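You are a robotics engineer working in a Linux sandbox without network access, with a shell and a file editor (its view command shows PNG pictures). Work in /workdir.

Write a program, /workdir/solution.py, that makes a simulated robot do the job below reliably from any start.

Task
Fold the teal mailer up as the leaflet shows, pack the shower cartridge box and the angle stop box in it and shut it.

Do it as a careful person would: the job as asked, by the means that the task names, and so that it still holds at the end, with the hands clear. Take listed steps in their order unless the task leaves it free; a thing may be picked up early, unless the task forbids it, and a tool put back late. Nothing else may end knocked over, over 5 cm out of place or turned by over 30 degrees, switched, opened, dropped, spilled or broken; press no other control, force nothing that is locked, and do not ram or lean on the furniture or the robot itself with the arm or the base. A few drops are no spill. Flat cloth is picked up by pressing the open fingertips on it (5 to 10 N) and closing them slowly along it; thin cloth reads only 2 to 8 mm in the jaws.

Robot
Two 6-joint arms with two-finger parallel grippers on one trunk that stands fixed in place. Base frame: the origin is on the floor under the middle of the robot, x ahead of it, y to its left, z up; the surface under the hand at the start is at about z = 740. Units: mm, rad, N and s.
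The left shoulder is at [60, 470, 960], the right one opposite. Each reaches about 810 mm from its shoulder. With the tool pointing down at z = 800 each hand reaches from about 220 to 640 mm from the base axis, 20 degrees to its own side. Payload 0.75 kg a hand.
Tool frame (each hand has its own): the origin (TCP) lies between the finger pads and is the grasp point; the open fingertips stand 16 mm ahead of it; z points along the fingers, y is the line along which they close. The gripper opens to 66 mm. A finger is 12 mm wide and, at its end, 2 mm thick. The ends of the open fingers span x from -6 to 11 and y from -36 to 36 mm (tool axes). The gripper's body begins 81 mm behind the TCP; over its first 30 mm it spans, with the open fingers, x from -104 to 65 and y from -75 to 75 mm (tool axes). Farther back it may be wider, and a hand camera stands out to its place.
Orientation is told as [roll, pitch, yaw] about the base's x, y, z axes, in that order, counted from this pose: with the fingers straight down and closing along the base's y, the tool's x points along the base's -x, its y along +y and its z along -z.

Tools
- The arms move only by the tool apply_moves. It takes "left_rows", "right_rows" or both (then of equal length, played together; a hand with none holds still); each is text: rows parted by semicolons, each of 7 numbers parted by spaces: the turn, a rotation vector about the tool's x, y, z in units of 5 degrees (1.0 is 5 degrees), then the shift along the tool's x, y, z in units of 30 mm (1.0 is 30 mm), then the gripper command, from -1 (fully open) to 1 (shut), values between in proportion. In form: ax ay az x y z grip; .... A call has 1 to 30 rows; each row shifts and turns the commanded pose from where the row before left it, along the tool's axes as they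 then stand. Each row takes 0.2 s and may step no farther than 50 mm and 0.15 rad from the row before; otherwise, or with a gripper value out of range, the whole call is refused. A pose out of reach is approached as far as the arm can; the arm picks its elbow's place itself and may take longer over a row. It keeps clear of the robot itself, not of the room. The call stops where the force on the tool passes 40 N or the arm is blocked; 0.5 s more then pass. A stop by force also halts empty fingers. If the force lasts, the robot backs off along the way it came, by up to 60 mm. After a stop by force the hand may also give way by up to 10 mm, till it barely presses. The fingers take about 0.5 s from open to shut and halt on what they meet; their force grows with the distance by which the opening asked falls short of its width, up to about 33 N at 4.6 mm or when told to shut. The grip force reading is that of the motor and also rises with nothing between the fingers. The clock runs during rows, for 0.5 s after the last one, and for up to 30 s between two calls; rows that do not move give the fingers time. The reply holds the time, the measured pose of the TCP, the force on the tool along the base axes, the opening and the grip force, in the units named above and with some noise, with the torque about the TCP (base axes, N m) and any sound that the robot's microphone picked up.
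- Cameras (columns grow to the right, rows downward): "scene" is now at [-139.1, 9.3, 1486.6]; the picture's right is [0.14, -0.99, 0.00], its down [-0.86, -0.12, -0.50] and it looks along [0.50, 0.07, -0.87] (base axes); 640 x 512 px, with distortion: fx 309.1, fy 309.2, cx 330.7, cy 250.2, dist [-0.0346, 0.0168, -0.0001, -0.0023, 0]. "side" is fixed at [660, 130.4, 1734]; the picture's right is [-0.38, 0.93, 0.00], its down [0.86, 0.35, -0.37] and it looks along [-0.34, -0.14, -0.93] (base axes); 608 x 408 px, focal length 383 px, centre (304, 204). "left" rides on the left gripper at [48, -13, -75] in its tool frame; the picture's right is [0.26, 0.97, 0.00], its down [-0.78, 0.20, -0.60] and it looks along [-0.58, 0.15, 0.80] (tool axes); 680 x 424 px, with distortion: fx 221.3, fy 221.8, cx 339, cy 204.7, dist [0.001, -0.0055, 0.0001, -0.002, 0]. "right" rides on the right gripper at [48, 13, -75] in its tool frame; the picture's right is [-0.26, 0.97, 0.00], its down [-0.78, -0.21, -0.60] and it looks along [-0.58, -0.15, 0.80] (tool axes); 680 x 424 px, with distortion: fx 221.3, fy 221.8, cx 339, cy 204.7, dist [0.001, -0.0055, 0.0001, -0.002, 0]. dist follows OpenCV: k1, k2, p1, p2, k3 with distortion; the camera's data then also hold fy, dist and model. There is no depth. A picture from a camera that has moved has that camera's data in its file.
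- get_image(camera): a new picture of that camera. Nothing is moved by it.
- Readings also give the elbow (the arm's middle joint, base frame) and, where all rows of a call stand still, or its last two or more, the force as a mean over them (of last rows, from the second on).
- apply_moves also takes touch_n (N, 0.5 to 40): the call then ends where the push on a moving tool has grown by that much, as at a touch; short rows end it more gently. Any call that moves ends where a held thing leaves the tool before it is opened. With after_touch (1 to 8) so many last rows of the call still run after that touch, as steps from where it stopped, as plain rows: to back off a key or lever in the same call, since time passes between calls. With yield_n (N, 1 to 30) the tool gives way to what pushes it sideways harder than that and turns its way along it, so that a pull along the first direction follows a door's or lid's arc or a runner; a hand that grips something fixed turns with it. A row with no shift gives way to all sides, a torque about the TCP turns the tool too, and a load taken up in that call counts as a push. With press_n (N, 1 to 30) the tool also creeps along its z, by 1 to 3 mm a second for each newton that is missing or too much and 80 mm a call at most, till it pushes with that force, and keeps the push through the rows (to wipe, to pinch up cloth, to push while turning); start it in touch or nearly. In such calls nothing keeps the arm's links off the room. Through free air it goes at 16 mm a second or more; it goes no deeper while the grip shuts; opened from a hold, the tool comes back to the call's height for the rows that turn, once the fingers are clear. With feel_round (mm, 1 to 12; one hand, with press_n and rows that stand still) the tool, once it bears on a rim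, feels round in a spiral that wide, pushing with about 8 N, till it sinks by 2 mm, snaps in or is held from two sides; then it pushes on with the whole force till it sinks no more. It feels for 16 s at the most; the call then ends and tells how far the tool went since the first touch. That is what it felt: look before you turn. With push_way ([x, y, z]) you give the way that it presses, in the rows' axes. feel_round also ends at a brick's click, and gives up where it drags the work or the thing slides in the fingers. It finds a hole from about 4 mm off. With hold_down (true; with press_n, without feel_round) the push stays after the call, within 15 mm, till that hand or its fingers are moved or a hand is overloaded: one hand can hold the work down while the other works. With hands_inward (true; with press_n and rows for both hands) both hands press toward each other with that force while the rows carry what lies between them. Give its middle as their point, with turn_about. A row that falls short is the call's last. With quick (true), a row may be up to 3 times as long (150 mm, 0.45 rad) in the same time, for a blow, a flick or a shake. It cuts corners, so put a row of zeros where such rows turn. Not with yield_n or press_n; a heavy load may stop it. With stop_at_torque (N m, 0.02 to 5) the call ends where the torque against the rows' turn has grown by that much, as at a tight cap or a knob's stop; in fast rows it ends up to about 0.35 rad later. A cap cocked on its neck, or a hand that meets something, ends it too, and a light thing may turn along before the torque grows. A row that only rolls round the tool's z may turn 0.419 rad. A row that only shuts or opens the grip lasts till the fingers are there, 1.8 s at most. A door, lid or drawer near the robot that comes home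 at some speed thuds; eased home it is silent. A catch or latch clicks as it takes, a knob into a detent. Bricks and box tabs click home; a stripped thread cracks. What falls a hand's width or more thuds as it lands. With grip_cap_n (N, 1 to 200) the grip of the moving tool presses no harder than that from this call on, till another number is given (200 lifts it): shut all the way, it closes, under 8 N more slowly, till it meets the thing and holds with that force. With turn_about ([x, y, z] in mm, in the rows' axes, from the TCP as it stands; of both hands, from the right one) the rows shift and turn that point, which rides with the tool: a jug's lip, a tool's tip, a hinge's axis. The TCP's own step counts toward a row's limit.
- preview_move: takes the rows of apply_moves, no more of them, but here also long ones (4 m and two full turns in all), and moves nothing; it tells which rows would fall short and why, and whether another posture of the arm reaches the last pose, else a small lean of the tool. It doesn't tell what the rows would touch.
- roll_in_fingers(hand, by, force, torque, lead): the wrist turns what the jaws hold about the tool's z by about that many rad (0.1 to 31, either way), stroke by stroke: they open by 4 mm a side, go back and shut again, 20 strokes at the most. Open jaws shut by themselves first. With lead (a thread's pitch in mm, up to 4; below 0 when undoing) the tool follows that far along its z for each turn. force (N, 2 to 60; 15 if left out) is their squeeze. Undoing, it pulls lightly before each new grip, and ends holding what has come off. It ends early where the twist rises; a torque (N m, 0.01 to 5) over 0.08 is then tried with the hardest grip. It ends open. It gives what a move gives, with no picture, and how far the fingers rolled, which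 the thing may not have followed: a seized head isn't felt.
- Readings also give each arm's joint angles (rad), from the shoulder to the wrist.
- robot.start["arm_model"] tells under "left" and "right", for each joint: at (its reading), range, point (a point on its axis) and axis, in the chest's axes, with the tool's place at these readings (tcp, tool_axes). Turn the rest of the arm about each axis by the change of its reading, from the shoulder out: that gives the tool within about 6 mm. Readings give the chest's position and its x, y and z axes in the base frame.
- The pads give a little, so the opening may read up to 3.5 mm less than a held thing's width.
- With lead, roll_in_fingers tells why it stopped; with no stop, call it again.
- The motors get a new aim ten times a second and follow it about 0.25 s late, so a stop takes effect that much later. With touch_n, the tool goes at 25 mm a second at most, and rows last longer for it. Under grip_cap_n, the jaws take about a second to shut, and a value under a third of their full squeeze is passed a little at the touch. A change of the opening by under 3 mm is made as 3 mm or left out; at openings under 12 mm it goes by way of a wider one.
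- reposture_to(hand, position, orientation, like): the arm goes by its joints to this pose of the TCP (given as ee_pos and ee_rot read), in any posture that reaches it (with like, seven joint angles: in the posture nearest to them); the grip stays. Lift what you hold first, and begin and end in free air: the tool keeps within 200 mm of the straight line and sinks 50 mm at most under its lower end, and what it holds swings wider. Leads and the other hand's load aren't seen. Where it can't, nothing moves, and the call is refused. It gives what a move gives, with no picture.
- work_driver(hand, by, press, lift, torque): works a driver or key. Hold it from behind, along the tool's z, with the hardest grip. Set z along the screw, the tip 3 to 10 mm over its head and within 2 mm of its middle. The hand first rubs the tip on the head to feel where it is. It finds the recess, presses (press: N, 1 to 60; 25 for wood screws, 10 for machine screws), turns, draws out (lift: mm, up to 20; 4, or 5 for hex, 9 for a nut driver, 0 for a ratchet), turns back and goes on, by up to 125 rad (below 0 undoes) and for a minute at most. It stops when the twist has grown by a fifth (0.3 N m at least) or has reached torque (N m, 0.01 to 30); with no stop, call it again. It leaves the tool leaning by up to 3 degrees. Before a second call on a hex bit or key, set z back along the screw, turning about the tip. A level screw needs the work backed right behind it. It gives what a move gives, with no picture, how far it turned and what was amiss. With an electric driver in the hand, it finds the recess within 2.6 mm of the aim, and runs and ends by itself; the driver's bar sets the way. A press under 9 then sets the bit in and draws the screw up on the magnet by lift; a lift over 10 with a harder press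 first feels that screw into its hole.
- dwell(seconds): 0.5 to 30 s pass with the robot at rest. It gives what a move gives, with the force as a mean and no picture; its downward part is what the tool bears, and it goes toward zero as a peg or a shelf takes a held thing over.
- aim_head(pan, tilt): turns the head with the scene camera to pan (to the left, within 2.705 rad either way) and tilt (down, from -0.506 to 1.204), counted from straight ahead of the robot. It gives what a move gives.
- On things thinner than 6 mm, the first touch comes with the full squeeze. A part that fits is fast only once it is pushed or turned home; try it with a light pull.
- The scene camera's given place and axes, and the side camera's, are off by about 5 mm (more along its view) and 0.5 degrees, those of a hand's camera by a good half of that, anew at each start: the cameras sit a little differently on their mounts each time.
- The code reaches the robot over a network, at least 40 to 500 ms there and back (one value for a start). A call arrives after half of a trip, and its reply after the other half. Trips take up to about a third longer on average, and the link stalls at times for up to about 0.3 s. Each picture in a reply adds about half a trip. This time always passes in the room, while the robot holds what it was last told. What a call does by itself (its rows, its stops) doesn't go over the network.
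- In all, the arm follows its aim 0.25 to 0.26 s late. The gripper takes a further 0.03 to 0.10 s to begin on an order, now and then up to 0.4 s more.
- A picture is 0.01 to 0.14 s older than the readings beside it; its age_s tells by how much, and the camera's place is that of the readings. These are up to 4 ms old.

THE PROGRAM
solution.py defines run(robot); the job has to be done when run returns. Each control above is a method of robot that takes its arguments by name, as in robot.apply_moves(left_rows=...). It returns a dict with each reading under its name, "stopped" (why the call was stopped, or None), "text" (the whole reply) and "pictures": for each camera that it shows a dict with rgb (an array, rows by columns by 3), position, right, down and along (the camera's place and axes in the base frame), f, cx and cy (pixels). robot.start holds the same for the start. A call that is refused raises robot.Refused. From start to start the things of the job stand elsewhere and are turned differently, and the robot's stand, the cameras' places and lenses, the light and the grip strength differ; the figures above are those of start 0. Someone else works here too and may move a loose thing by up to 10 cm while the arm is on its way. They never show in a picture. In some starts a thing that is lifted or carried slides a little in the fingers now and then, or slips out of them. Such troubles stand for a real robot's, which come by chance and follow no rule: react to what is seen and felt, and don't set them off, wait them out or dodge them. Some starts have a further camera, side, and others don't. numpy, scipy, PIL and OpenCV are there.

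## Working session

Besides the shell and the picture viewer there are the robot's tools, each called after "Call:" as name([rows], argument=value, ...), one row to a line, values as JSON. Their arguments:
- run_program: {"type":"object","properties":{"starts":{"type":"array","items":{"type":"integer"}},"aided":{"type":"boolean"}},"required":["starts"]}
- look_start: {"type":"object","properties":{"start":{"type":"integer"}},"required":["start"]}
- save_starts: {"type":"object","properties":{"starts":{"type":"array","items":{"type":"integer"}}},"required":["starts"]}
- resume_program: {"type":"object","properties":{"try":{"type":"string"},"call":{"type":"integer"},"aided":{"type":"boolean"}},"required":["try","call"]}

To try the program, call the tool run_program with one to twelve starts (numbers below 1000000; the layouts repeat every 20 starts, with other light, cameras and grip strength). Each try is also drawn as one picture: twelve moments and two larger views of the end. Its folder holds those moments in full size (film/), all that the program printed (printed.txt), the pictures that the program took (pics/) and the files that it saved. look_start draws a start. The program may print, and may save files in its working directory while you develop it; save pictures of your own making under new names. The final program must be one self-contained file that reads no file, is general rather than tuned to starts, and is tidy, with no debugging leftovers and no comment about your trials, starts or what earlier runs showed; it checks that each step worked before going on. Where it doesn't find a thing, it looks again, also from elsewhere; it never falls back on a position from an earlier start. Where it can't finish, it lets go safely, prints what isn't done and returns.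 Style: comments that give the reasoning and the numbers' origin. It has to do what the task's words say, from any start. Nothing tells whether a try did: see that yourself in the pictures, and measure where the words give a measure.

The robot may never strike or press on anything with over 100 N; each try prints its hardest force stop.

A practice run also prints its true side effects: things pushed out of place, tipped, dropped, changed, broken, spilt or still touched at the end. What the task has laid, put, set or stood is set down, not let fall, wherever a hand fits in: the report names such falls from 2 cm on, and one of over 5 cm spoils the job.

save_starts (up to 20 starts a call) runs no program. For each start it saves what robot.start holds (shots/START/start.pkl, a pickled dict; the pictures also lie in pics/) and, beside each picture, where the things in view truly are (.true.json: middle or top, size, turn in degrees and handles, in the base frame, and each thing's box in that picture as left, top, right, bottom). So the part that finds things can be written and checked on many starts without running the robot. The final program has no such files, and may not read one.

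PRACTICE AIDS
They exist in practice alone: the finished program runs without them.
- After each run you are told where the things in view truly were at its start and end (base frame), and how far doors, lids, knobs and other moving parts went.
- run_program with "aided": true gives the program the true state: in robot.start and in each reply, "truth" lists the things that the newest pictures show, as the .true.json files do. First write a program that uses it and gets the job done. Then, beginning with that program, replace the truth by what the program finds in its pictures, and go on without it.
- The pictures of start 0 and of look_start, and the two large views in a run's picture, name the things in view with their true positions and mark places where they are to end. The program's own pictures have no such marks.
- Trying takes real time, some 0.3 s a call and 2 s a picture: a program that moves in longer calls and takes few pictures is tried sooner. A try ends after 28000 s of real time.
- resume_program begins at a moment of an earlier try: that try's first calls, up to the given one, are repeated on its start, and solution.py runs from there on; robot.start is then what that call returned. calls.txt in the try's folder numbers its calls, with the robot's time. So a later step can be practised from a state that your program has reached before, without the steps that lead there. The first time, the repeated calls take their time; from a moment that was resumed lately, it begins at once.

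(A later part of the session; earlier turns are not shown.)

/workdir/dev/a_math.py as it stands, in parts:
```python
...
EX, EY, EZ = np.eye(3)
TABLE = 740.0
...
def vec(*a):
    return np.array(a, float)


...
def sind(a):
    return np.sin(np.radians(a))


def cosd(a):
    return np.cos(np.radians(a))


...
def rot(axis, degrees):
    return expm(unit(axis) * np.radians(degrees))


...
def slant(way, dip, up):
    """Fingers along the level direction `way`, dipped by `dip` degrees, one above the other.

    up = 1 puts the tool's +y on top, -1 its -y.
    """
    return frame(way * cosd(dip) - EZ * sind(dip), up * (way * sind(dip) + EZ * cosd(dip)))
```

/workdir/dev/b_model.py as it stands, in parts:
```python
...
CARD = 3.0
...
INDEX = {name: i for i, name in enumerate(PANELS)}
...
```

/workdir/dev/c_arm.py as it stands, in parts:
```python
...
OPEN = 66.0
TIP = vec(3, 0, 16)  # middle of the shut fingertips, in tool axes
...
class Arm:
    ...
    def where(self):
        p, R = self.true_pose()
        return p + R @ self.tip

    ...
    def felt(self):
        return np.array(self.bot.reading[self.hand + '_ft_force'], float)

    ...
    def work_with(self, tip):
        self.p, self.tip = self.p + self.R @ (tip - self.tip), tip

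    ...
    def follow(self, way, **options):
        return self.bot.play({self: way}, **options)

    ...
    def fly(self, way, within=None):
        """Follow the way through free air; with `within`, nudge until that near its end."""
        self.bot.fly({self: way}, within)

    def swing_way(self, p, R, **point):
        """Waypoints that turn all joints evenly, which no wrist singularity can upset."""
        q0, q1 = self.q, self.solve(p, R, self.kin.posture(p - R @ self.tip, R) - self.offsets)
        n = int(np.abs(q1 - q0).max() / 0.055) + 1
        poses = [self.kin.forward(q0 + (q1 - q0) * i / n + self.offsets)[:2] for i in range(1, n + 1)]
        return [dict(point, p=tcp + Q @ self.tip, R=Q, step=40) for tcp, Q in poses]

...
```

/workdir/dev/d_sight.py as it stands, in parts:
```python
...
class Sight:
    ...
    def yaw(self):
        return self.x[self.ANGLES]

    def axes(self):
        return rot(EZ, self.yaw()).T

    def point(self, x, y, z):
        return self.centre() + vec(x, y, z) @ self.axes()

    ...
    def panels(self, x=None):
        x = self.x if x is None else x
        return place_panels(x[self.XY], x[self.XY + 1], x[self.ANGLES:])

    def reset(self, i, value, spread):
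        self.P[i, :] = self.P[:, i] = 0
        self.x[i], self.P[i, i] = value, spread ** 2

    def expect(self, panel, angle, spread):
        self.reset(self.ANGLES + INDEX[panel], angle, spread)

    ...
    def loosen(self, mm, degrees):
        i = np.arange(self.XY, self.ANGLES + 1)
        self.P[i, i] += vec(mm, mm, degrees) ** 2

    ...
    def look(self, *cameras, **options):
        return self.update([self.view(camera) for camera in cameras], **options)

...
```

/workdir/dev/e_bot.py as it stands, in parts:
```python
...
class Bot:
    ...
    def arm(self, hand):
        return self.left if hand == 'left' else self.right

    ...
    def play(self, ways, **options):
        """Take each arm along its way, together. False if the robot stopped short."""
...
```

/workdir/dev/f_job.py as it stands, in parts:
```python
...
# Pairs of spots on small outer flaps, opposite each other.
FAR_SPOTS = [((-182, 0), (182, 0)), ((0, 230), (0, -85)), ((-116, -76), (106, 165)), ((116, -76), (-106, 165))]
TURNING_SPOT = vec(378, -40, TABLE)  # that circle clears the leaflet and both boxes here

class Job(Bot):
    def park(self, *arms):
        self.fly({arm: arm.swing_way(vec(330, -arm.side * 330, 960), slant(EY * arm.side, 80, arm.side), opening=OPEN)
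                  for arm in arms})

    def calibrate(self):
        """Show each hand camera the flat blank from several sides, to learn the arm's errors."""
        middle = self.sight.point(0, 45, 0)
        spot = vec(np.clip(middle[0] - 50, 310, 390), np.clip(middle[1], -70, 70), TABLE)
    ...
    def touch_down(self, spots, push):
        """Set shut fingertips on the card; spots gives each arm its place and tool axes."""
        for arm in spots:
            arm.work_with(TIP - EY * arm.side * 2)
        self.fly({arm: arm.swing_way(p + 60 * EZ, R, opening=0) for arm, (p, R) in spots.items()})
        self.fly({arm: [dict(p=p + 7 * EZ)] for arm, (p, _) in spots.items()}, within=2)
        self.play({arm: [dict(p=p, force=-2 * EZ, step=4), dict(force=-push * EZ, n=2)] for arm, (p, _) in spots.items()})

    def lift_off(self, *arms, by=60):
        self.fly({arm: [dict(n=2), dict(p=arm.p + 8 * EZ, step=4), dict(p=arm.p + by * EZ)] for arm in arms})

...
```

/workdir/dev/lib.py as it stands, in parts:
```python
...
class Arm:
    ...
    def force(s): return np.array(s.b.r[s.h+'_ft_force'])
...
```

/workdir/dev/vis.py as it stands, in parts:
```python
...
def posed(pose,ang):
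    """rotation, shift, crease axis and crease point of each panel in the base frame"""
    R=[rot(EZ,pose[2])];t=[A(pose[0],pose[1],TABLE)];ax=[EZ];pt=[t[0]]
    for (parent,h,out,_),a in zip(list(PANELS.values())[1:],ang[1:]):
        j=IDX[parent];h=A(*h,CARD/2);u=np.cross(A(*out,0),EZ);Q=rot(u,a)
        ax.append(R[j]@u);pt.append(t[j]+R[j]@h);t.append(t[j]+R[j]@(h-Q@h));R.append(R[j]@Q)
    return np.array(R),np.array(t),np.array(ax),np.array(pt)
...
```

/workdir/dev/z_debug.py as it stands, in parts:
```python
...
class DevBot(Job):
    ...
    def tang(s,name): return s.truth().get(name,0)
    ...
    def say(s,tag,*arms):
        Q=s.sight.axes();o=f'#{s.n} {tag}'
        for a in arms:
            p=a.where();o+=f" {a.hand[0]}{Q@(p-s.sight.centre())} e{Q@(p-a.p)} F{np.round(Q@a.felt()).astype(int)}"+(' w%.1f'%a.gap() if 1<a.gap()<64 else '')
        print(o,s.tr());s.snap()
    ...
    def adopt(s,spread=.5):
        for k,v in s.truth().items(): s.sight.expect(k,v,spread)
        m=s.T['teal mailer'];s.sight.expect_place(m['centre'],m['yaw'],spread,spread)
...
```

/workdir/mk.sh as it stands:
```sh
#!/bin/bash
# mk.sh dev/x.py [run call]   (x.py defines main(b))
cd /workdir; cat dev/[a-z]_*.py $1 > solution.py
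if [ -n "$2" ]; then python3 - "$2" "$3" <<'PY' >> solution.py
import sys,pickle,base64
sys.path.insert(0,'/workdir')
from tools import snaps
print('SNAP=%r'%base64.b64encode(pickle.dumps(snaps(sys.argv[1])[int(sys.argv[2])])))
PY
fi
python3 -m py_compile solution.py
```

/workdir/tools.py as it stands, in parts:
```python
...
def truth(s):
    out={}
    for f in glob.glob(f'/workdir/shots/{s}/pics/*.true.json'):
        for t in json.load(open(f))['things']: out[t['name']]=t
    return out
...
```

Call:
resume_program(try="020_start6", call=102, aided=true)

```text
start 6: the program ran to its end; ended at 326 s after 90 calls; force stops 0; side effects: return box is still touched; picture: runs/021_start6/film.png
truly, at the start (base frame, mm): teal mailer middle [391.0, -81.0, 741.0], turned -11.0 degrees; shower cartridge box middle [489.0, 262.0, 757.0], turned -20.0 degrees; teal mailer inside top [392.0, -77.0, 743.0], turned -11.0 degrees; angle stop box middle [365.0, -397.0, 756.0], turned -121.0 degrees; teal mailer left lid wing middle [322.0, 89.0, 741.0], turned to 0.0 degrees (shut 90.0, open 0.0); teal mailer lid middle [420.0, 69.0, 741.0], turned to -0.0 degrees (shut 90.0, open 0.0); teal mailer left back ear middle [295.0, 15.0, 741.0], turned to 0.0 degrees (shut 90.0, open 0.0); teal mailer tuck flap middle [434.0, 139.0, 741.0], turned to -0.0 degrees (shut 90.0, open 0.0); teal mailer back wall middle [406.0, -5.0, 741.0], turned to -0.0 degrees (shut 90.0, open 0.0); teal mailer left outer wall middle [274.0, -58.0, 741.0], turned to -0.0 degrees (shut 90.0, open 0.0); teal mailer left wall top middle [246.0, -53.0, 741.0], turned to -0.0 degrees (shut 90.0, open 0.0); teal mailer right lid wing middle [519.0, 51.0, 741.0], turned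 to 0.0 degrees (shut 90.0, open 0.0); teal mailer left inner wall middle [219.0, -48.0, 741.0], turned to -0.0 degrees (shut 90.0, open 0.0); teal mailer right back ear middle [516.0, -27.0, 741.0], turned to 0.0 degrees (shut 90.0, open 0.0); teal mailer left front ear middle [267.0, -134.0, 741.0], turned to -0.0 degrees (shut 90.0, open 0.0); teal mailer front wall middle [377.0, -156.0, 741.0], turned to 0.0 degrees (shut 90.0, open 0.0)
truly, at the end (base frame, mm): teal mailer middle [393.0, -103.0, 741.0], turned -2.0 degrees; shower cartridge box middle [489.0, 262.0, 757.0], turned -20.0 degrees; teal mailer inside top [393.0, -99.0, 743.0], turned -2.0 degrees; angle stop box middle [365.0, -397.0, 756.0], turned -121.0 degrees; teal mailer back wall middle [395.0, -26.0, 742.0], turned to 0.2 degrees (shut 90.0, open 0.0); teal mailer tuck flap middle [399.0, 121.0, 742.0], turned to 0.8 degrees (shut 90.0, open 0.0); teal mailer front wall middle [390.0, -180.0, 742.0], turned to 0.1 degrees (shut 90.0, open 0.0); teal mailer lid middle [397.0, 49.0, 742.0], turned to -0.3 degrees (shut 90.0, open 0.0); teal mailer right back ear middle [507.0, -31.0, 742.0], turned to 0.0 degrees (shut 90.0, open 0.0); teal mailer left back ear middle [283.0, -25.0, 742.0], turned to 0.0 degrees (shut 90.0, open 0.0); teal mailer right outer wall middle [511.0, -107.0, 742.0], turned to 0.0 degrees (shut 90.0, open 0.0); teal mailer left outer wall middle [274.0, -100.0, 742.0], turned to 0.0 degrees (shut 90.0, open 0.0); teal mailer right wall top middle [540.0, -108.0, 742.0], turned to -0.0 degrees (shut 90.0, open 0.0); teal mailer right lid wing middle [497.0, 47.0, 742.0], turned to 0.1 degrees (shut 90.0, open 0.0); teal mailer left wall top middle [245.0, -99.0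, 742.0], turned to -0.0 degrees (shut 90.0, open 0.0); teal mailer left lid wing middle [297.0, 53.0, 742.0], turned to 0.0 degrees (shut 90.0, open 0.0)
truly, parts that move: teal mailer left lid wing turns from 90 (shut) to 0 (open) degrees: 0 at the start, 0 to 0.1 on the way, 0 at the end; teal mailer lid turns from 90 (shut) to 0 (open) degrees: -0 at the start, -0.3 to 12.2 on the way, -0.3 at the end; teal mailer left back ear turns from 90 (shut) to 0 (open) degrees: 0 at the start, 0 to 0 on the way, 0 at the end; teal mailer tuck flap turns from 90 (shut) to 0 (open) degrees: -0 at the start, -0 to 3.6 on the way, 0.8 at the end; teal mailer back wall turns from 90 (shut) to 0 (open) degrees: -0 at the start, -0 to 13.1 on the way, 0.2 at the end; teal mailer left outer wall turns from 90 (shut) to 0 (open) degrees: -0 at the start, -0 to 0.1 on the way, 0 at the end; teal mailer left wall top turns from 90 (shut) to 0 (open) degrees: -0 at the start, -0 to -0 on the way, -0 at the end; teal mailer right lid wing turns from 90 (shut) to 0 (open) degrees: 0 at the start, 0 to 0.1 on the way, 0.1 at the end
#107 shut78 F9 l[ -1.1 243.2   0.6] e[-1.1 -3.8  0.2] F[ 0  8 -2] r[-3.2 17.9  2.3] e[-0.8 -0.1 -0.7] F[-3 -6 16] M=(393 -83 741 y-4 t0)
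#108   up l[ -8.7 221.7  63.2] e[ -8.7 -15.7   1.8] F[ 0  0 -3] lid=1 tuck=1 M=(393 -84 741 y-4 t0)
#108   held 0.0 l[ -8.7 221.7  63.2] e[ -8.7 -15.7   1.8] F[ 0  0 -3] 
#116 open80 F9 l[  1.5 241.    0.5] e[ 1.5 -6.   0.2] F[2 7 0] w41.1 r[-3.  18.8  2.9] e[-0.3  0.8 -0.1] F[-1 -5 12] M=(393 -85 741 y-4 t0)
#117   up l[ -1.3 229.8  59.8] e[-1.3 -7.5 -1.6] F[ 3  4 -3] w40.8 lid=11 tuck=3 back=11 M=(393 -86 741 y-4 t0)
#125   held 16.2 l[ -1.7 227.7  63.2] e[-1.7 -9.6  1.8] F[ 2  6 -1] w40.8 lid=12 tuck=4
#132 open55 F9 l[ -7.1 233.8   2.7] e[ -7.1 -13.2   1.6] F[ 0  2 -1] w40.1 r[-2.8 21.9  2.6] e[-0.2  0.8 -0.4] F[-1 -4 12] lid=2 tuck=1 back=2 M=(393 -86 741 y-3 t0)
#133   up l[-12.1 224.7  59.9] e[-12.1 -12.7  -1.5] F[ 0  1 -5] w40.1 lid=10 tuck=2 back=13
#141   held 16.2 l[-11.1 222.8  63.4] e[-11.1 -14.5   2. ] F[ 0  1 -2] w40.1 lid=11 tuck=3
#148 open80 F5 l[ -0.7 243.5   0.4] e[-0.7 -3.5  0.1] F[0 4 0] w40.5 r[-2.8 21.7  2.7] e[-0.2  0.7 -0.3] F[ 0 -5 14] lid=1 tuck=1 back=0
#149   up l[ -1.4 233.9  59.4] e[-1.4 -3.5 -2. ] F[ 2  2 -4] w40.5 lid=10 tuck=2 back=11
#157   held 16.2 l[ -1.5 231.8  62.9] e[-1.5 -5.5  1.5] F[ 1  2 -2] w40.5 lid=11 tuck=3
#163 side88 F9 l[  1.2 243.9   0.4] e[ 1.2 -3.1  0.3] F[ 2  9 -1] w40.1 r[-2.4 21.2  2.8] e[ 0.2  0.2 -0.2] F[-3 -7 13] lid=1 tuck=1 back=0 M=(393 -87 741 y-3 t0)
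#164   up l[  0.4 231.3  62.4] e[ 0.4 -6.   1. ] F[ 4  5 -4] w39.8 lid=11 tuck=3 back=11
#172   held 16.3 l[ -0.2 229.8  66.2] e[-0.2 -7.6  4.8] F[2 5 0] w39.8 lid=12 tuck=4
#181 open80 F13 l[ -1.4 231.7   2.5] e[ -1.4 -15.3   2.2] F[-1  7 -3] w41.1 r[-2.  24.5  3.1] e[0.6 2.5 0.1] F[-1 -4  7] lid=1 tuck=1 back=1 M=(393 -99 741 y-3 t0)
#182   up l[ -8.7 215.1  63.4] e[ -8.7 -22.2   2. ] F[ 1  3 -4] w40.5 lid=10 tuck=3 back=12 M=(393 -104 741 y-2 t0)
#190   held 16.3 l[ -8.5 213.2  67.7] e[ -8.5 -24.2   6.3] F[ 1  3 -2] w40.5 lid=12
END 192 lid=0 tuck=1 back=0 M=(393 -103 741 y-2 t0)
```

```bash
cd /workdir
python3 - <<'E'
s=open('dev/d_sight.py').read()
s=s.replace('''    def reset(self, i, value, spread):''','''    def posed(self, panel, point, angles):
        """Where a point of the blank would be at these crease angles, and its panel's rotation."""
        x = self.x.copy()
        for name, angle in angles.items():
            x[self.ANGLES + INDEX[name]] = angle
        R, t = (part[INDEX[panel]] for part in self.panels(x)[:2])
        return R @ point + t, R

    def reset(self, i, value, spread):''')
open('dev/d_sight.py','w').write(s)
s=open('dev/f_job.py').read()
s=s.replace("(106, 165)), ((116, -76), (-106, 165))]","(100, 160)), ((116, -76), (-100, 160))]")
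s=s.replace('''class Job(Bot):''','''SPRING = 18  # degrees by which a crease springs back


class Flap:
    """A row of panels that folds up from the floor at the crease of the first.

    edge: a point of its free edge; out: the way there; lift: the force (N) at that edge
    at which the crease gives; bows: how far the creases farther out bend by then.
    """

    def __init__(self, crease, last, edge, out, lift, bows):
        self.crease, self.last, self.edge, self.out = crease, last, vec(*edge, 0), vec(*out, 0)
        self.lift, self.bows = lift, bows

    def shape(self, sight, angle):
        """The crease angles when the edge has taken the first crease to `angle`, and the share of `lift`."""
        load = np.clip((angle - sight.angle(self.crease)) / SPRING, 0, 1)
        angles = {name: sight.angle(name) + bow * load for name, bow in self.bows.items()}
        return dict(angles, **{self.crease: angle}), load


class Job(Bot):''')
s+='''
    def pin(self, arm, x, y, way, dip, push):
        self.touch_down({arm: (self.sight.point(x, y, CARD), slant(way, dip, arm.side))}, push)

    def prise(self, arm, holder, flap, top, thrust, dip=75):
        """Bend a flat flap up by its edge, which is too low to get under: press a pad's rim on it and rise."""
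        sight = self.sight
        arm.work_with(TIP - EY * arm.side * 20)
        edge, Q = sight.posed(flap.last, flap.edge, {})
        arm.fly(arm.swing_way(edge + Q @ flap.out * 12 + 50 * EZ, slant(-Q @ flap.out, dip, arm.side), opening=40))
        sight.loosen(3, 2)
        sight.look('left', 'right')
        edge, Q = sight.posed(flap.last, flap.edge + 0.6 * EZ, {})
        out, edge[2] = rot(EZ, sight.yaw()) @ flap.out, TABLE + 0.6
        arm.fly([dict(p=edge + out * 9 + 5 * EZ, R=slant(-out, dip, arm.side))], within=1.5)
        arm.follow([dict(p=edge + out * 9, force=-3 * EZ, step=2), dict(p=edge, force=-3 * EZ - 3 * out, step=3)])
        self.play({arm: [dict(force=-thrust * out - 2 * EZ, n=2)], holder: [dict(force=holder.force + 0.4 * thrust * out, n=2)]})
        self.say('at', arm, holder)
        way = []
        for angle in np.linspace(sight.angle(flap.crease), top, 9)[1:]:
            angles, load = flap.shape(sight, angle)
            p, Q = sight.posed(flap.last, flap.edge + 0.6 * EZ, angles)
            way.append(dict(p=p, force=Q @ (flap.lift * load * EZ - thrust * flap.out)))
        arm.follow(way)
        self.say('prised', arm, holder)
        # Back down the way it came, so that the flap does not snap back.
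        rest = sight.posed(flap.last, flap.edge, {flap.crease: top - SPRING})[0]
        self.play({arm: [dict(p=rest, force=-2 * Q @ flap.out, n=3), dict(p=rest + 20 * out, force=0 * EZ, n=2)],
                   holder: [dict(force=holder.force[2] * EZ, n=3)]})
        sight.expect(flap.crease, top - SPRING, 8)
        self.say('let go', arm, holder)

    def carry(self, arm, flap, shapes, dip=55, depth=13):
        """Put the lower finger under a raised flap's edge and take it through the (angles, load) given."""
        sight = self.sight
        out = rot(EZ, sight.yaw()) @ flap.out
        ramp = dip - 6  # the pad leans 6 degrees from the tool's axis

        def under(angles, load):
            edge, Q = sight.posed(flap.last, flap.edge, angles)
            slope = np.degrees(np.arctan2((Q @ flap.out)[2], Q @ flap.out @ out)) % 360
            slope = max(ramp, slope if slope < 330 else 0)
            p = edge - depth * (out * cosd(slope) + EZ * sind(slope))
            return dict(p=vec(*p[:2], max(p[2], TABLE + 2)), force=Q @ EZ * flap.lift * load)

        first = under({}, 0)['p']
        arm.work_with(TIP - EY * arm.side * 22.5)
        low = vec(*first[:2], max(first[2] - 12, TABLE + 3))
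        arm.fly([dict(p=low + out * 28, R=slant(-out, dip, arm.side), opening=45)], within=2)
        arm.follow([dict(p=low, step=8)] + [under(*shape) for shape in shapes])
        self.say('carried', arm)
'''
open('dev/f_job.py','w').write(s)
E
cat > dev/x8.py <<'E'
def main(b):
    S=b.sight;L,R=b.arms
    b.S['verbose']=1
    X,Y,Z=S.axes()
    F=Flap('front','front',(-35,-102),(0,-1),4,{})
    B=Flap('back','tuck',(-20,247),(0,1),1.1,{'lid':15,'tuck':4})
    if b.n<=96:
        b.pin(L,-35,-33,-Y,45,12)
        b.prise(R,L,F,42,8)
        S.loosen(2,1);S.look('right','left')
        b.lift_off(L,by=15);b.pin(L,-35,0,-Y,42,10)
        S.loosen(2,1);S.look('right','left')
        b.carry(R,F,[F.shape(S,a) for a in np.linspace(S.angle('front'),104,13)[1:]])
        b.say('L',L)
        R.fly([dict(p=R.p-Y*25,step=8),dict(p=R.p-Y*50+Z*50)]);b.lift_off(L)
        S.expect('front',86,8);S.loosen(3,2);S.look('right','left','scene');b.say('front')
    X,Y,Z=S.axes()
    L.fly([dict(p=S.point(-20,250,70))])
    b.pin(R,-20,15,Y,60,9)
    b.prise(L,R,B,38,5)
    S.loosen(2,1);S.expect('lid',0,4);S.look('right','left')
    b.carry(L,B,[B.shape(S,a) for a in np.linspace(S.angle('back'),88,13)[1:]]);b.say('R',R)
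    L.fly([dict(p=L.p+Y*70,step=12),dict(p=L.p+Y*130)]);b.say('off',L,R)
    b.lift_off(R)
    S.expect('back',70,8);S.expect('lid',0,5);S.loosen(3,2);S.look('right','left','scene');b.say('back')
E
./mk.sh dev/x8.py 020 96 && python3 dry.py 6
```

```text
dry ok ['END 143 M=(392 -84 742 y-4 t0)']   ** CLOSE 126 ['pin:758', 'touch_down:720'] {'right front': 7}
   ** CLOSE 132 ['main:896', 'prise:772'] {'right front': 7}
   ** CLOSE 134 ['main:896', 'prise:783'] {'right front': 5}
   ** CLOSE 140 ['main:900', 'lift_off:723'] {'right front': 11}
```

Call:
resume_program(try="020_start6", call=96, aided=true)

```text
start 6: the program ran to its end; ended at 239 s after 52 calls; force stops 0; side effects: none; picture: runs/022_start6/film.png
truly, at the start (base frame, mm): teal mailer middle [391.0, -81.0, 741.0], turned -11.0 degrees; shower cartridge box middle [489.0, 262.0, 757.0], turned -20.0 degrees; teal mailer inside top [392.0, -77.0, 743.0], turned -11.0 degrees; angle stop box middle [365.0, -397.0, 756.0], turned -121.0 degrees; teal mailer left lid wing middle [322.0, 89.0, 741.0], turned to 0.0 degrees (shut 90.0, open 0.0); teal mailer lid middle [420.0, 69.0, 741.0], turned to -0.0 degrees (shut 90.0, open 0.0); teal mailer left back ear middle [295.0, 15.0, 741.0], turned to 0.0 degrees (shut 90.0, open 0.0); teal mailer tuck flap middle [434.0, 139.0, 741.0], turned to -0.0 degrees (shut 90.0, open 0.0); teal mailer back wall middle [406.0, -5.0, 741.0], turned to -0.0 degrees (shut 90.0, open 0.0); teal mailer left outer wall middle [274.0, -58.0, 741.0], turned to -0.0 degrees (shut 90.0, open 0.0); teal mailer left wall top middle [246.0, -53.0, 741.0], turned to -0.0 degrees (shut 90.0, open 0.0); teal mailer right lid wing middle [519.0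, 51.0, 741.0], turned to 0.0 degrees (shut 90.0, open 0.0); teal mailer left inner wall middle [219.0, -48.0, 741.0], turned to -0.0 degrees (shut 90.0, open 0.0); teal mailer right back ear middle [516.0, -27.0, 741.0], turned to 0.0 degrees (shut 90.0, open 0.0); teal mailer left front ear middle [267.0, -134.0, 741.0], turned to -0.0 degrees (shut 90.0, open 0.0); teal mailer front wall middle [377.0, -156.0, 741.0], turned to 0.0 degrees (shut 90.0, open 0.0)
truly, at the end (base frame, mm): teal mailer middle [392.0, -84.0, 742.0], turned -3.0 degrees; shower cartridge box middle [489.0, 262.0, 757.0], turned -20.0 degrees; teal mailer inside top [393.0, -80.0, 743.0], turned -3.0 degrees; angle stop box middle [365.0, -397.0, 756.0], turned -121.0 degrees; teal mailer back wall middle [397.0, -7.0, 742.0], turned to 0.2 degrees (shut 90.0, open 0.0); teal mailer front wall middle [388.0, -160.0, 742.0], turned to 0.9 degrees (shut 90.0, open 0.0); teal mailer left outer wall middle [274.0, -76.0, 742.0], turned to 0.1 degrees (shut 90.0, open 0.0); teal mailer left back ear middle [285.0, -1.0, 742.0], turned to 0.0 degrees (shut 90.0, open 0.0); teal mailer left front ear middle [276.0, -152.0, 742.0], turned to 0.0 degrees (shut 90.0, open 0.0); teal mailer left wall top middle [245.0, -75.0, 742.0], turned to -0.0 degrees (shut 90.0, open 0.0); teal mailer right outer wall middle [511.0, -91.0, 742.0], turned to 0.0 degrees (shut 90.0, open 0.0); teal mailer right back ear middle [509.0, -15.0, 742.0], turned to 0.0 degrees (shut 90.0, open 0.0); teal mailer lid middle [402.0, 68.0, 742.0], turned to -0.3 degrees (shut 90.0, open 0.0); teal mailer right front ear middle [500.0, -166.0, 742.0], turned to 0.0 degrees (shut 90.0, open 0.0); teal mailer left inner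 wall middle [217.0, -73.0, 742.0], turned to -0.0 degrees (shut 90.0, open 0.0); teal mailer right wall top middle [540.0, -93.0, 742.0], turned to 0.0 degrees (shut 90.0, open 0.0)
truly, parts that move: teal mailer left lid wing turns from 90 (shut) to 0 (open) degrees: 0 at the start, 0 to 0.2 on the way, 0.2 at the end; teal mailer lid turns from 90 (shut) to 0 (open) degrees: -0 at the start, -0.3 to -0 on the way, -0.3 at the end; teal mailer left back ear turns from 90 (shut) to 0 (open) degrees: 0 at the start, 0 to 0 on the way, 0 at the end; teal mailer tuck flap turns from 90 (shut) to 0 (open) degrees: -0 at the start, -0 to 1.1 on the way, 1.1 at the end; teal mailer back wall turns from 90 (shut) to 0 (open) degrees: -0 at the start, -0 to 0.2 on the way, 0.2 at the end; teal mailer left outer wall turns from 90 (shut) to 0 (open) degrees: -0 at the start, -0 to 0.1 on the way, 0.1 at the end; teal mailer left wall top turns from 90 (shut) to 0 (open) degrees: -0 at the start, -0 to -0 on the way, -0 at the end; teal mailer right lid wing turns from 90 (shut) to 0 (open) degrees: 0 at the start, 0 to 0 on the way, 0 at the end
   see#102 lr 157 0.96 d(-1.9 -2.0 0.1)
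#107 at r[ -35.  -101.3    1.2] e[0.  0.7 0.6] F[ -3 -12   1] w41.5 l[-35.9 -34.1   2. ] e[-1.1 -1.3 -1. ] F[ 1  4 14] M=(392 -83 741 y-4 t0)
#108 prised r[-42.4 -78.   35.5] e[-7.4 11.6  0.8] F[ 0 -1 -3] w40.1 l[-35.9 -34.2   2. ] e[-1.1 -1.4 -1. ] F[ 0  3 14] 
#109 let go r[ -35.4 -116.4   20. ] e[-0.4  1.8 -0.7] F[ 4  4 -3] w40.1 l[-35.9 -34.1   2. ] e[-1.1 -1.3 -1. ] F[ 0 -2 15] 
   see#111 rl 128 0.84 d(-2.2 -1.7 0.1)
   see#118 rl 156 0.88 d(-1.5 -1.8 0.1)
#120 carried r[-39.1 -41.6  37.6] e[-4.1  2.3 -0.7] F[-2 -4  2] w44.9 front=1 M=(393 -82 741 y-3 t0)
#120 L l[-33.9   0.8   2. ] e[ 1.8  0.7 -1. ] F[ 0  0 16] 
   see#125 rls 307 0.44 d(-2.6 -1.7 -0.7) front=87/1
#125 front 
   see#132 lr 168 0.94 d(-2.6 -1.5 -0.7) front=86/1
#137 at l[-17.9 244.4   0.8] e[ 2.1 -2.6  0.2] F[0 3 1] w40.8 r[-19.   14.2   2.3] e[ 0.9  0.4 -0.7] F[-1 -6 17] M=(392 -83 741 y-3 t0)
#138 prised l[-24.3 173.  144.9] e[-4.3 -3.9 -4.7] F[-4  4  0] w40.1 r[-19.   14.2   2.2] e[ 0.8  0.4 -0.8] F[ 2 -2 12] M=(392 -84 741 y-3 t0)
#139 let go l[-18.  254.2  69.2] e[ 2.  -1.5  2.2] F[ 4 -3 -2] w40.1 r[-19.   14.2   2.2] e[ 0.8  0.4 -0.8] F[-1  0 14] tuck=1
   see#141 rl 13 0.07 d(-1.0 1.0 -1.1) back=12/0 front=86/1
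#143 carried l[-21.   24.6 179.7] e[-1.   1.6 -0.8] F[-5  6 -1] w44.9 
#143 R r[-19.   14.2   2.1] e[ 0.8  0.4 -0.9] F[-1  0 14] 
#144 off l[-18.2 156.6 181.3] e[1.3 3.6 0.9] F[ 5 -4  0] w44.9 r[-19.   14.2   2.1] e[ 0.8  0.4 -0.9] F[-1 -1 13] 
   see#148 rls 102 0.14 d(-2.4 -1.2 -1.1) back=71/0 front=93/1
#148 back M=(392 -84 742 y-3 t0)
END 148 tuck=1 front=1 M=(392 -84 742 y-3 t0)
```

```bash
cd /workdir && cat > dev/x9.py <<'E'
def main(b):
    S=b.sight;L,R=b.arms
    b.S['verbose']=0
    X,Y,Z=S.axes()
    F=Flap('front','front',(-35,-102),(0,-1),4,{})
    B=Flap('back','tuck',(-20,247),(0,1),1.1,{'lid':15,'tuck':4})
    def test(a,h,fl,dip,T,tops):
        b.adopt()
        for k in ('front','back','lid','tuck'): S.expect(k,0,1)
        a.work_with(TIP-EY*a.side*20);z=2*cosd(dip)
        e,Q=S.posed(fl.last,fl.edge+z*EZ,{});out=Q@fl.out
        a.fly(a.swing_way(e+out*12+25*EZ,slant(-out,dip,a.side),opening=40))
        a.fly([dict(p=e+out*9+4*EZ)],within=1.5)
        a.follow([dict(p=e+out*9,force=-4*EZ,step=2),dict(p=e,force=-4*EZ-3*out,step=3)])
        b.play({a:[dict(force=-T*out-3*EZ,n=2)],h:[dict(force=h.force[2]*EZ+.4*T*out,n=2)]})
        d=a.where()-e;o=f'{fl.crease} d{dip} T{T}: in{-d@out:.1f} z{d[2]:.1f} a{b.tang(fl.crease):.1f}'
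        for t in tops:
            an,load=fl.shape(S,t);p,Q=S.posed(fl.last,fl.edge+z*EZ,an)
            a.follow([dict(p=p,force=Q@(fl.lift*load*EZ-T*fl.out))])
            tr=b.truth();pt,Qt=S.posed(fl.last,fl.edge,{k:tr[k] for k in ('front','back','lid','tuck')})
            d=Qt.T@(a.where()-pt);f=Qt.T@a.felt()
            o+=f"\n    {t}: "+' '.join('%.1f'%tr[k] for k in [fl.crease,*fl.bows])+f' in{-d@fl.out:.1f} up{d[2]:.1f} F{f@fl.out:.0f} f{-f[2]:.0f}'
            if d[2]>5: break
        print(o,b.tr())
        b.play({a:[dict(p=e+out*5+EZ*12,force=0*EZ,n=2),dict(p=e+out*20+EZ*20)],h:[dict(force=h.force[2]*EZ)]})
    b.pin(R,-20,15,Y,55,10)
    for dip,T in ((80,5),(90,7),(75,9)): test(L,R,B,dip,T,(3,6,9,12,14,16,18))
    b.lift_off(R);R.fly([dict(p=S.point(-35,-120,60))])
    b.pin(L,-35,-33,-Y,45,12)
    for dip,T in ((85,9),(65,9),(55,9)): test(R,L,F,dip,T,(3,6,9,12,15,18))
    b.lift_off(L)
E
./mk.sh dev/x9.py 020 96 && python3 dry.py 6
```

```text
dry ok ['END 144 M=(392 -84 742 y-4 t0)']   ** CLOSE 124 ['main:906', 'test:889'] {'hands': 10}
   ** CLOSE 125 ['main:906', 'test:890'] {'hands': 1}
   ** CLOSE 126 ['main:906', 'test:891'] {'hands': -4}
   ** CLOSE 127 ['main:906', 'test:895'] {'hands': 1}
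   ** CLOSE 128 ['main:906', 'test:895'] {'hands': 0}
   ** CLOSE 129 ['main:906', 'test:901'] {'hands': 6}
```

Call:
resume_program(try="020_start6", call=96, aided=true)

```text
start 6: the program ran to its end; ended at 256 s after 70 calls; force stops 0; side effects: none; picture: runs/023_start6/film.png
truly, at the start (base frame, mm): teal mailer middle [391.0, -81.0, 741.0], turned -11.0 degrees; shower cartridge box middle [489.0, 262.0, 757.0], turned -20.0 degrees; teal mailer inside top [392.0, -77.0, 743.0], turned -11.0 degrees; angle stop box middle [365.0, -397.0, 756.0], turned -121.0 degrees; teal mailer left lid wing middle [322.0, 89.0, 741.0], turned to 0.0 degrees (shut 90.0, open 0.0); teal mailer lid middle [420.0, 69.0, 741.0], turned to -0.0 degrees (shut 90.0, open 0.0); teal mailer left back ear middle [295.0, 15.0, 741.0], turned to 0.0 degrees (shut 90.0, open 0.0); teal mailer tuck flap middle [434.0, 139.0, 741.0], turned to -0.0 degrees (shut 90.0, open 0.0); teal mailer back wall middle [406.0, -5.0, 741.0], turned to -0.0 degrees (shut 90.0, open 0.0); teal mailer left outer wall middle [274.0, -58.0, 741.0], turned to -0.0 degrees (shut 90.0, open 0.0); teal mailer left wall top middle [246.0, -53.0, 741.0], turned to -0.0 degrees (shut 90.0, open 0.0); teal mailer right lid wing middle [519.0, 51.0, 741.0], turned to 0.0 degrees (shut 90.0, open 0.0); teal mailer left inner wall middle [219.0, -48.0, 741.0], turned to -0.0 degrees (shut 90.0, open 0.0); teal mailer right back ear middle [516.0, -27.0, 741.0], turned to 0.0 degrees (shut 90.0, open 0.0); teal mailer left front ear middle [267.0, -134.0, 741.0], turned to -0.0 degrees (shut 90.0, open 0.0); teal mailer front wall middle [377.0, -156.0, 741.0], turned to 0.0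 degrees (shut 90.0, open 0.0)
truly, at the end (base frame, mm): teal mailer middle [396.0, -82.0, 742.0], turned -3.0 degrees; shower cartridge box middle [489.0, 262.0, 757.0], turned -20.0 degrees; teal mailer inside top [396.0, -78.0, 743.0], turned -3.0 degrees; angle stop box middle [365.0, -397.0, 756.0], turned -121.0 degrees; teal mailer front wall middle [392.0, -158.0, 742.0], turned to 0.0 degrees (shut 90.0, open 0.0); teal mailer left front ear middle [280.0, -151.0, 742.0], turned to 0.0 degrees (shut 90.0, open 0.0); teal mailer left outer wall middle [277.0, -75.0, 742.0], turned to 0.1 degrees (shut 90.0, open 0.0); teal mailer back wall middle [401.0, -4.0, 742.0], turned to -0.0 degrees (shut 90.0, open 0.0); teal mailer left wall top middle [249.0, -73.0, 742.0], turned to -0.0 degrees (shut 90.0, open 0.0); teal mailer left back ear middle [288.0, 0.0, 742.0], turned to 0.0 degrees (shut 90.0, open 0.0); teal mailer right front ear middle [504.0, -163.0, 742.0], turned to 0.0 degrees (shut 90.0, open 0.0); teal mailer left inner wall middle [221.0, -72.0, 742.0], turned to -0.0 degrees (shut 90.0, open 0.0); teal mailer right outer wall middle [515.0, -88.0, 742.0], turned to 0.0 degrees (shut 90.0, open 0.0); teal mailer right back ear middle [512.0, -12.0, 742.0], turned to 0.0 degrees (shut 90.0, open 0.0); teal mailer lid middle [405.0, 71.0, 742.0], turned to 0.4 degrees (shut 90.0, open 0.0); teal mailer right wall top middle [544.0, -90.0, 742.0], turned to -0.0 degrees (shut 90.0, open 0.0)
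truly, parts that move: teal mailer left lid wing turns from 90 (shut) to 0 (open) degrees: 0 at the start, 0 to 0 on the way, 0 at the end; teal mailer lid turns from 90 (shut) to 0 (open) degrees: -0 at the start, -0.5 to 11.2 on the way, 0.4 at the end; teal mailer left back ear turns from 90 (shut) to 0 (open) degrees: 0 at the start, 0 to 0 on the way, 0 at the end; teal mailer tuck flap turns from 90 (shut) to 0 (open) degrees: -0 at the start, -0 to 3.3 on the way, 0.6 at the end; teal mailer back wall turns from 90 (shut) to 0 (open) degrees: -0 at the start, -0 to 10.3 on the way, -0 at the end; teal mailer left outer wall turns from 90 (shut) to 0 (open) degrees: -0 at the start, -0 to 0.1 on the way, 0.1 at the end; teal mailer left wall top turns from 90 (shut) to 0 (open) degrees: -0 at the start, -0 to -0 on the way, -0 at the end; teal mailer right lid wing turns from 90 (shut) to 0 (open) degrees: 0 at the start, 0 to 0 on the way, -0 at the end
back d80 T5: in3.1 z0.0 a0.0
    3: 2.6 2.4 -0.0 in3.1 up0.8 F4 f4
    6: 5.6 5.2 0.8 in3.1 up1.1 F2 f4
    9: 8.3 7.7 1.7 in3.1 up1.2 F2 f4
    12: 0.3 -0.5 1.1 in20.4 up66.1 F-0 f3 tuck=1 M=(393 -83 741 y-4 t0)
back d90 T7: in4.3 z2.3 a0.3
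    3: 0.3 -0.4 0.1 in19.5 up18.8 F0 f2 tuck=0 M=(393 -84 741 y-4 t0)
back d75 T9: in3.4 z0.1 a0.2
    3: 2.2 2.7 0.1 in3.5 up0.9 F8 f5
    6: 4.9 5.8 1.0 in3.2 up0.9 F6 f4
    9: 7.4 8.7 2.4 in3.0 up1.6 F6 f5
    12: 10.3 11.2 3.3 in2.8 up1.6 F5 f3
    14: 0.2 0.8 0.6 in26.7 up73.6 F-1 f3 lid=1 tuck=1
front d85 T9: in-3.7 z0.8 a0.0
    3: 0.0 in-3.5 up1.3 F15 f9
    6: 0.0 in-3.6 up1.4 F13 f9
    9: 0.0 in-4.1 up1.4 F11 f10
    12: 0.0 in-4.4 up2.0 F11 f12
    15: 0.0 in-4.5 up3.2 F10 f13
    18: 0.0 in-5.2 up5.6 F12 f13 M=(396 -83 741 y-3 t0)
front d65 T9: in-0.1 z1.2 a0.1
    3: 1.8 in-0.4 up1.6 F7 f5
    6: 3.7 in-0.4 up1.9 F7 f5
    9: 0.5 in14.5 up14.7 F-1 f2 
front d55 T9: in0.9 z1.8 a0.4
    3: 0.4 in0.6 up2.9 F9 f4
    6: 1.5 in1.0 up4.2 F8 f5
    9: 4.2 in0.9 up4.1 F9 f5
    12: 6.7 in0.9 up4.4 F7 f5
    15: 9.6 in0.9 up4.5 F8 f7
    18: 0.0 in17.3 up21.8 F0 f2 lid=0 M=(396 -81 741 y-3 t0)
END 166 tuck=1 M=(396 -82 742 y-3 t0)
```

```bash
cd /workdir
cat > dev/x10.py <<'E'
def main(b):
    S=b.sight;L,R=b.arms
    b.S['verbose']=0
    X,Y,Z=S.axes()
    F=Flap('front','front',(-35,-102),(0,-1),4,{})
    B=Flap('back','tuck',(-20,247),(0,1),1.1,{'lid':15,'tuck':4})
    def test(a,h,fl,T,H,dip=82):
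        b.adopt()
        for k in ('front','back','lid','tuck'): S.expect(k,0,1)
        a.work_with(TIP-EY*a.side*22.5);z=2*cosd(dip)
        e,Q=S.posed(fl.last,fl.edge+z*EZ,{});out=Q@fl.out
        a.fly(a.swing_way(e-out*8+25*EZ,slant(-out,70,a.side),opening=45))
        a.follow([dict(p=e-out*8+2*EZ,force=-4*EZ,step=5)]);a.fly([dict(p=a.p+12*EZ)])
        a.fly([dict(p=e+out*9+12*EZ),dict(p=e+out*9+4*EZ,R=slant(-out,dip,a.side))],within=1.5)
        a.follow([dict(p=e+out*9,force=-5*EZ,step=2),dict(p=e,force=-5*EZ-4*out,step=3)])
        b.play({a:[dict(force=-T*out-4*EZ,n=2)],h:[dict(force=h.force[2]*EZ+.4*T*out,n=2)]})
        d=a.where()-e;o=f'{fl.crease} T{T} H{H}: in{-d@out:.1f} z{d[2]:.1f} a{b.tang(fl.last):.1f}'
        for dp in (dip,70,58,46,38):
            a.follow([dict(p=e+H*EZ,force=-T*out,R=slant(-out,dp,a.side),n=2)])
            tr=b.truth();d=a.where()-e;f=a.felt()
            o+=f"\n    {dp}: "+' '.join('%.1f'%tr[k] for k in ('front','back','lid','tuck'))+f' in{-d@out:.1f} z{d[2]:.1f} F{f@out:.0f}'
        print(o,b.tr())
        b.play({a:[dict(p=e+out*10+EZ*(H+2),force=0*EZ,n=2),dict(p=e+out*25+EZ*20)],h:[dict(force=h.force[2]*EZ)]})
    b.pin(R,-20,15,Y,55,10)
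    for T,H in ((5,10),(8,10),(7,20)): test(L,R,B,T,H)
    b.lift_off(R);R.fly([dict(p=S.point(-35,-120,60))])
    b.pin(L,-35,70,-Y,55,10)
    for T,H in ((5,10),(8,10)): test(R,L,F,T,H)
    b.lift_off(L,by=15);b.pin(L,-35,-10,-Y,45,11)
    for T,H in ((7,6),): test(R,L,F,T,H)
    b.lift_off(L)
E
./mk.sh dev/x10.py 020 96 && python3 dry.py 6 2>&1 | tail -20
```

```text
dry ok ['END 181 M=(392 -84 742 y-4 t0)']
```

Call:
resume_program(try="020_start6", call=96, aided=true)

```text
start 6: the program ran to its end; ended at 308 s after 92 calls; force stops 0; side effects: none; picture: runs/024_start6/film.png
truly, at the start (base frame, mm): teal mailer middle [391.0, -81.0, 741.0], turned -11.0 degrees; shower cartridge box middle [489.0, 262.0, 757.0], turned -20.0 degrees; teal mailer inside top [392.0, -77.0, 743.0], turned -11.0 degrees; angle stop box middle [365.0, -397.0, 756.0], turned -121.0 degrees; teal mailer left lid wing middle [322.0, 89.0, 741.0], turned to 0.0 degrees (shut 90.0, open 0.0); teal mailer lid middle [420.0, 69.0, 741.0], turned to -0.0 degrees (shut 90.0, open 0.0); teal mailer left back ear middle [295.0, 15.0, 741.0], turned to 0.0 degrees (shut 90.0, open 0.0); teal mailer tuck flap middle [434.0, 139.0, 741.0], turned to -0.0 degrees (shut 90.0, open 0.0); teal mailer back wall middle [406.0, -5.0, 741.0], turned to -0.0 degrees (shut 90.0, open 0.0); teal mailer left outer wall middle [274.0, -58.0, 741.0], turned to -0.0 degrees (shut 90.0, open 0.0); teal mailer left wall top middle [246.0, -53.0, 741.0], turned to -0.0 degrees (shut 90.0, open 0.0); teal mailer right lid wing middle [519.0, 51.0, 741.0], turned to 0.0 degrees (shut 90.0, open 0.0); teal mailer left inner wall middle [219.0, -48.0, 741.0], turned to -0.0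 degrees (shut 90.0, open 0.0); teal mailer right back ear middle [516.0, -27.0, 741.0], turned to 0.0 degrees (shut 90.0, open 0.0); teal mailer left front ear middle [267.0, -134.0, 741.0], turned to -0.0 degrees (shut 90.0, open 0.0); teal mailer front wall middle [377.0, -156.0, 741.0], turned to 0.0 degrees (shut 90.0, open 0.0)
truly, at the end (base frame, mm): teal mailer middle [393.0, -82.0, 742.0], turned -3.0 degrees; shower cartridge box middle [489.0, 262.0, 757.0], turned -20.0 degrees; teal mailer inside top [394.0, -78.0, 743.0], turned -3.0 degrees; angle stop box middle [365.0, -397.0, 756.0], turned -121.0 degrees; teal mailer front wall middle [389.0, -158.0, 742.0], turned to 0.7 degrees (shut 90.0, open 0.0); teal mailer left front ear middle [277.0, -151.0, 742.0], turned to 0.0 degrees (shut 90.0, open 0.0); teal mailer left outer wall middle [275.0, -75.0, 742.0], turned to 0.6 degrees (shut 90.0, open 0.0); teal mailer back wall middle [398.0, -5.0, 741.0], turned to -0.0 degrees (shut 90.0, open 0.0); teal mailer left back ear middle [286.0, 0.0, 742.0], turned to 0.1 degrees (shut 90.0, open 0.0); teal mailer left wall top middle [246.0, -73.0, 742.0], turned to -0.0 degrees (shut 90.0, open 0.0); teal mailer right front ear middle [501.0, -164.0, 742.0], turned to 0.0 degrees (shut 90.0, open 0.0); teal mailer left inner wall middle [218.0, -71.0, 742.0], turned to -0.0 degrees (shut 90.0, open 0.0); teal mailer right outer wall middle [512.0, -88.0, 742.0], turned to 0.5 degrees (shut 90.0, open 0.0); teal mailer lid middle [402.0, 71.0, 742.0], turned to 0.0 degrees (shut 90.0, open 0.0); teal mailer right back ear middle [510.0, -13.0, 742.0], turned to 0.0 degrees (shut 90.0, open 0.0); teal mailer left lid wing middle [302.0, 77.0, 742.0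], turned to 0.0 degrees (shut 90.0, open 0.0)
truly, parts that move: teal mailer left lid wing turns from 90 (shut) to 0 (open) degrees: 0 at the start, 0 to 0 on the way, 0 at the end; teal mailer lid turns from 90 (shut) to 0 (open) degrees: -0 at the start, -0 to 4.1 on the way, 0 at the end; teal mailer left back ear turns from 90 (shut) to 0 (open) degrees: 0 at the start, 0 to 0.1 on the way, 0.1 at the end; teal mailer tuck flap turns from 90 (shut) to 0 (open) degrees: -0 at the start, -0.1 to 0.3 on the way, 0.3 at the end; teal mailer back wall turns from 90 (shut) to 0 (open) degrees: -0 at the start, -0 to 3.8 on the way, -0 at the end; teal mailer left outer wall turns from 90 (shut) to 0 (open) degrees: -0 at the start, -0 to 0.6 on the way, 0.6 at the end; teal mailer left wall top turns from 90 (shut) to 0 (open) degrees: -0 at the start, -0 to -0 on the way, -0 at the end; teal mailer right lid wing turns from 90 (shut) to 0 (open) degrees: 0 at the start, 0 to 0.1 on the way, 0.1 at the end
back T5 H10: in2.5 z0.1 a-0.0
    82: 0.0 1.7 1.5 -0.0 in2.7 z9.7 F4
    70: 0.0 1.4 1.7 -0.0 in2.7 z9.1 F1
    58: 0.0 1.8 1.8 -0.0 in2.8 z11.2 F3
    46: 0.0 1.8 1.9 -0.0 in2.7 z11.2 F4
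    38: 0.0 1.6 1.9 -0.0 in2.9 z10.7 F3 lid=2 back=2 M=(392 -83 741 y-4 t0)
back T8 H10: in4.1 z0.1 a-0.1
    82: 0.0 1.7 1.7 -0.1 in4.9 z10.4 F4
    70: 0.0 1.8 1.9 -0.1 in6.3 z11.1 F2
    58: 0.0 1.9 2.0 -0.1 in6.5 z12.1 F5
    46: 0.0 1.9 2.2 -0.1 in6.4 z12.6 F7
    38: 0.0 1.9 2.2 -0.1 in6.2 z12.6 F6 M=(392 -86 741 y-4 t0)
back T7 H20: in3.2 z0.2 a-0.1
    82: 0.0 3.5 3.5 0.1 in4.7 z21.2 F6
    70: 0.0 3.4 3.8 0.1 in5.2 z21.4 F2
    58: 0.0 3.6 3.8 0.2 in5.2 z22.3 F4
    46: 0.0 3.3 4.1 0.3 in5.3 z22.3 F6
    38: 0.0 -0.0 0.1 0.3 in14.0 z24.4 F-0 lid=0 back=0 M=(393 -87 741 y-4 t0)
front T5 H10: in-1.2 z0.5 a-0.0
    82: 0.2 2.9 0.1 0.3 in-1.0 z8.6 F5
    70: 0.2 3.1 0.1 0.3 in-0.8 z9.4 F3
    58: 0.2 3.1 0.1 0.3 in-0.5 z9.4 F5
    46: 0.3 3.2 0.1 0.3 in-0.5 z10.1 F5
    38: 0.3 2.8 0.1 0.3 in-0.8 z9.2 F6 back=3 M=(393 -87 744 y-4 t3)
front T8 H10: in-0.3 z0.7 a-0.0
    82: 0.2 3.3 0.0 0.3 in3.3 z10.0 F7
    70: 0.2 3.5 0.0 0.3 in3.7 z10.5 F3
    58: 0.5 3.8 0.0 0.3 in4.2 z11.8 F7
    46: 0.7 3.7 0.0 0.3 in4.2 z11.7 F5
    38: 0.7 0.0 0.0 0.3 in9.2 z14.8 F-0 back=0 ol=1 front=1 M=(393 -82 742 y-3 t0)
front T7 H6: in-0.8 z0.6 a0.0
    82: 2.4 0.0 0.0 0.3 in-0.4 z2.8 F6
    70: 3.7 0.0 0.0 0.3 in-0.3 z4.3 F5
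    58: 4.6 0.0 0.0 0.3 in0.2 z5.3 F7
    46: 4.9 0.0 0.0 0.3 in0.1 z6.0 F8
    38: 4.5 -0.0 0.0 0.3 in0.2 z5.6 F9 front=4 M=(393 -81 741 y-3 t0)
END 188 ol=1 front=1 M=(393 -82 742 y-3 t0)
```

```bash
cd /workdir
cat > dev/x11.py <<'E'
def main(b):
    S=b.sight;L,R=b.arms
    b.S['verbose']=0
    X,Y,Z=S.axes()
    F=Flap('front','front',(-35,-102),(0,-1),4,{})
    def shove(a,h,fl,dip,skew,down,T,H=0):
        b.adopt()
        for k in ('front','back','lid','tuck'): S.expect(k,0,1)
        e,Q=S.posed(fl.last,fl.edge,{});out=Q@fl.out
        Rt=slant(-out,dip,a.side);tip=TIP-EY*a.side*22.5
        if skew:
            sg=np.sign(np.cross(Z,out)@Rt[:,0])   # +x corner lies toward Z x out
            Rt=rot(Z,skew)@rot(out,-3*np.sign(skew))@Rt
            c=max((6*EX,-6*EX),key=lambda c:-(Rt@c)@out);tip=tip+c
            assert (Rt@c)[2]<0
        a.work_with(tip);a0=b.tang(fl.last)
        a.fly([dict(p=e+out*9+5*EZ,R=Rt,opening=45)],within=1.5)
        a.follow([dict(p=e+out*9,force=-down*EZ,step=2),dict(p=e,force=-down*EZ-.7*down*out,step=3)])
        b.play({a:[dict(force=-(T+(0 if H else .6*down))*out-down*EZ,n=2)]+([dict(p=e+H*EZ,force=-T*out,n=2)] if H else [{}]),h:[dict(force=h.force[2]*EZ+.4*T*out,n=2)]})
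        d=a.where()-e;o=f'd{dip} s{skew} down{down} T{T} H{H}: was {a0:.1f} in{-d@out:.1f} z{d[2]:.1f} a{b.tang(fl.last):.1f} F{S.axes()@a.felt()}'
        b.play({a:[dict(force=0*EZ,n=2),dict(p=e+out*10+EZ*(H+2),n=3)],h:[dict(force=h.force[2]*EZ)]})
        print(o,'->%.1f'%b.tang(fl.last))
    b.pin(L,-35,-5,-Y,45,12)
    R.work_with(TIP-EY*22.5);R.fly(R.swing_way(S.point(-35,-115,30),slant(Y,60,1),opening=45))
    shove(R,L,F,60,15,10,5);shove(R,L,F,68,15,10,5)
    for dip,skew in ((50,0),(50,15),(57,0),(57,15),(64,0),(64,15),(71,15),(43,15)):
        if b.tang('front')<.65: shove(R,L,F,78,0,4,6,6)
        shove(R,L,F,dip,skew,5,5)
    b.lift_off(L)
E
./mk.sh dev/x11.py 020 96 && python3 dry.py 6 2>&1 | tail -20
```

```text
dry ok ['END 173 M=(392 -84 742 y-4 t0)']
```

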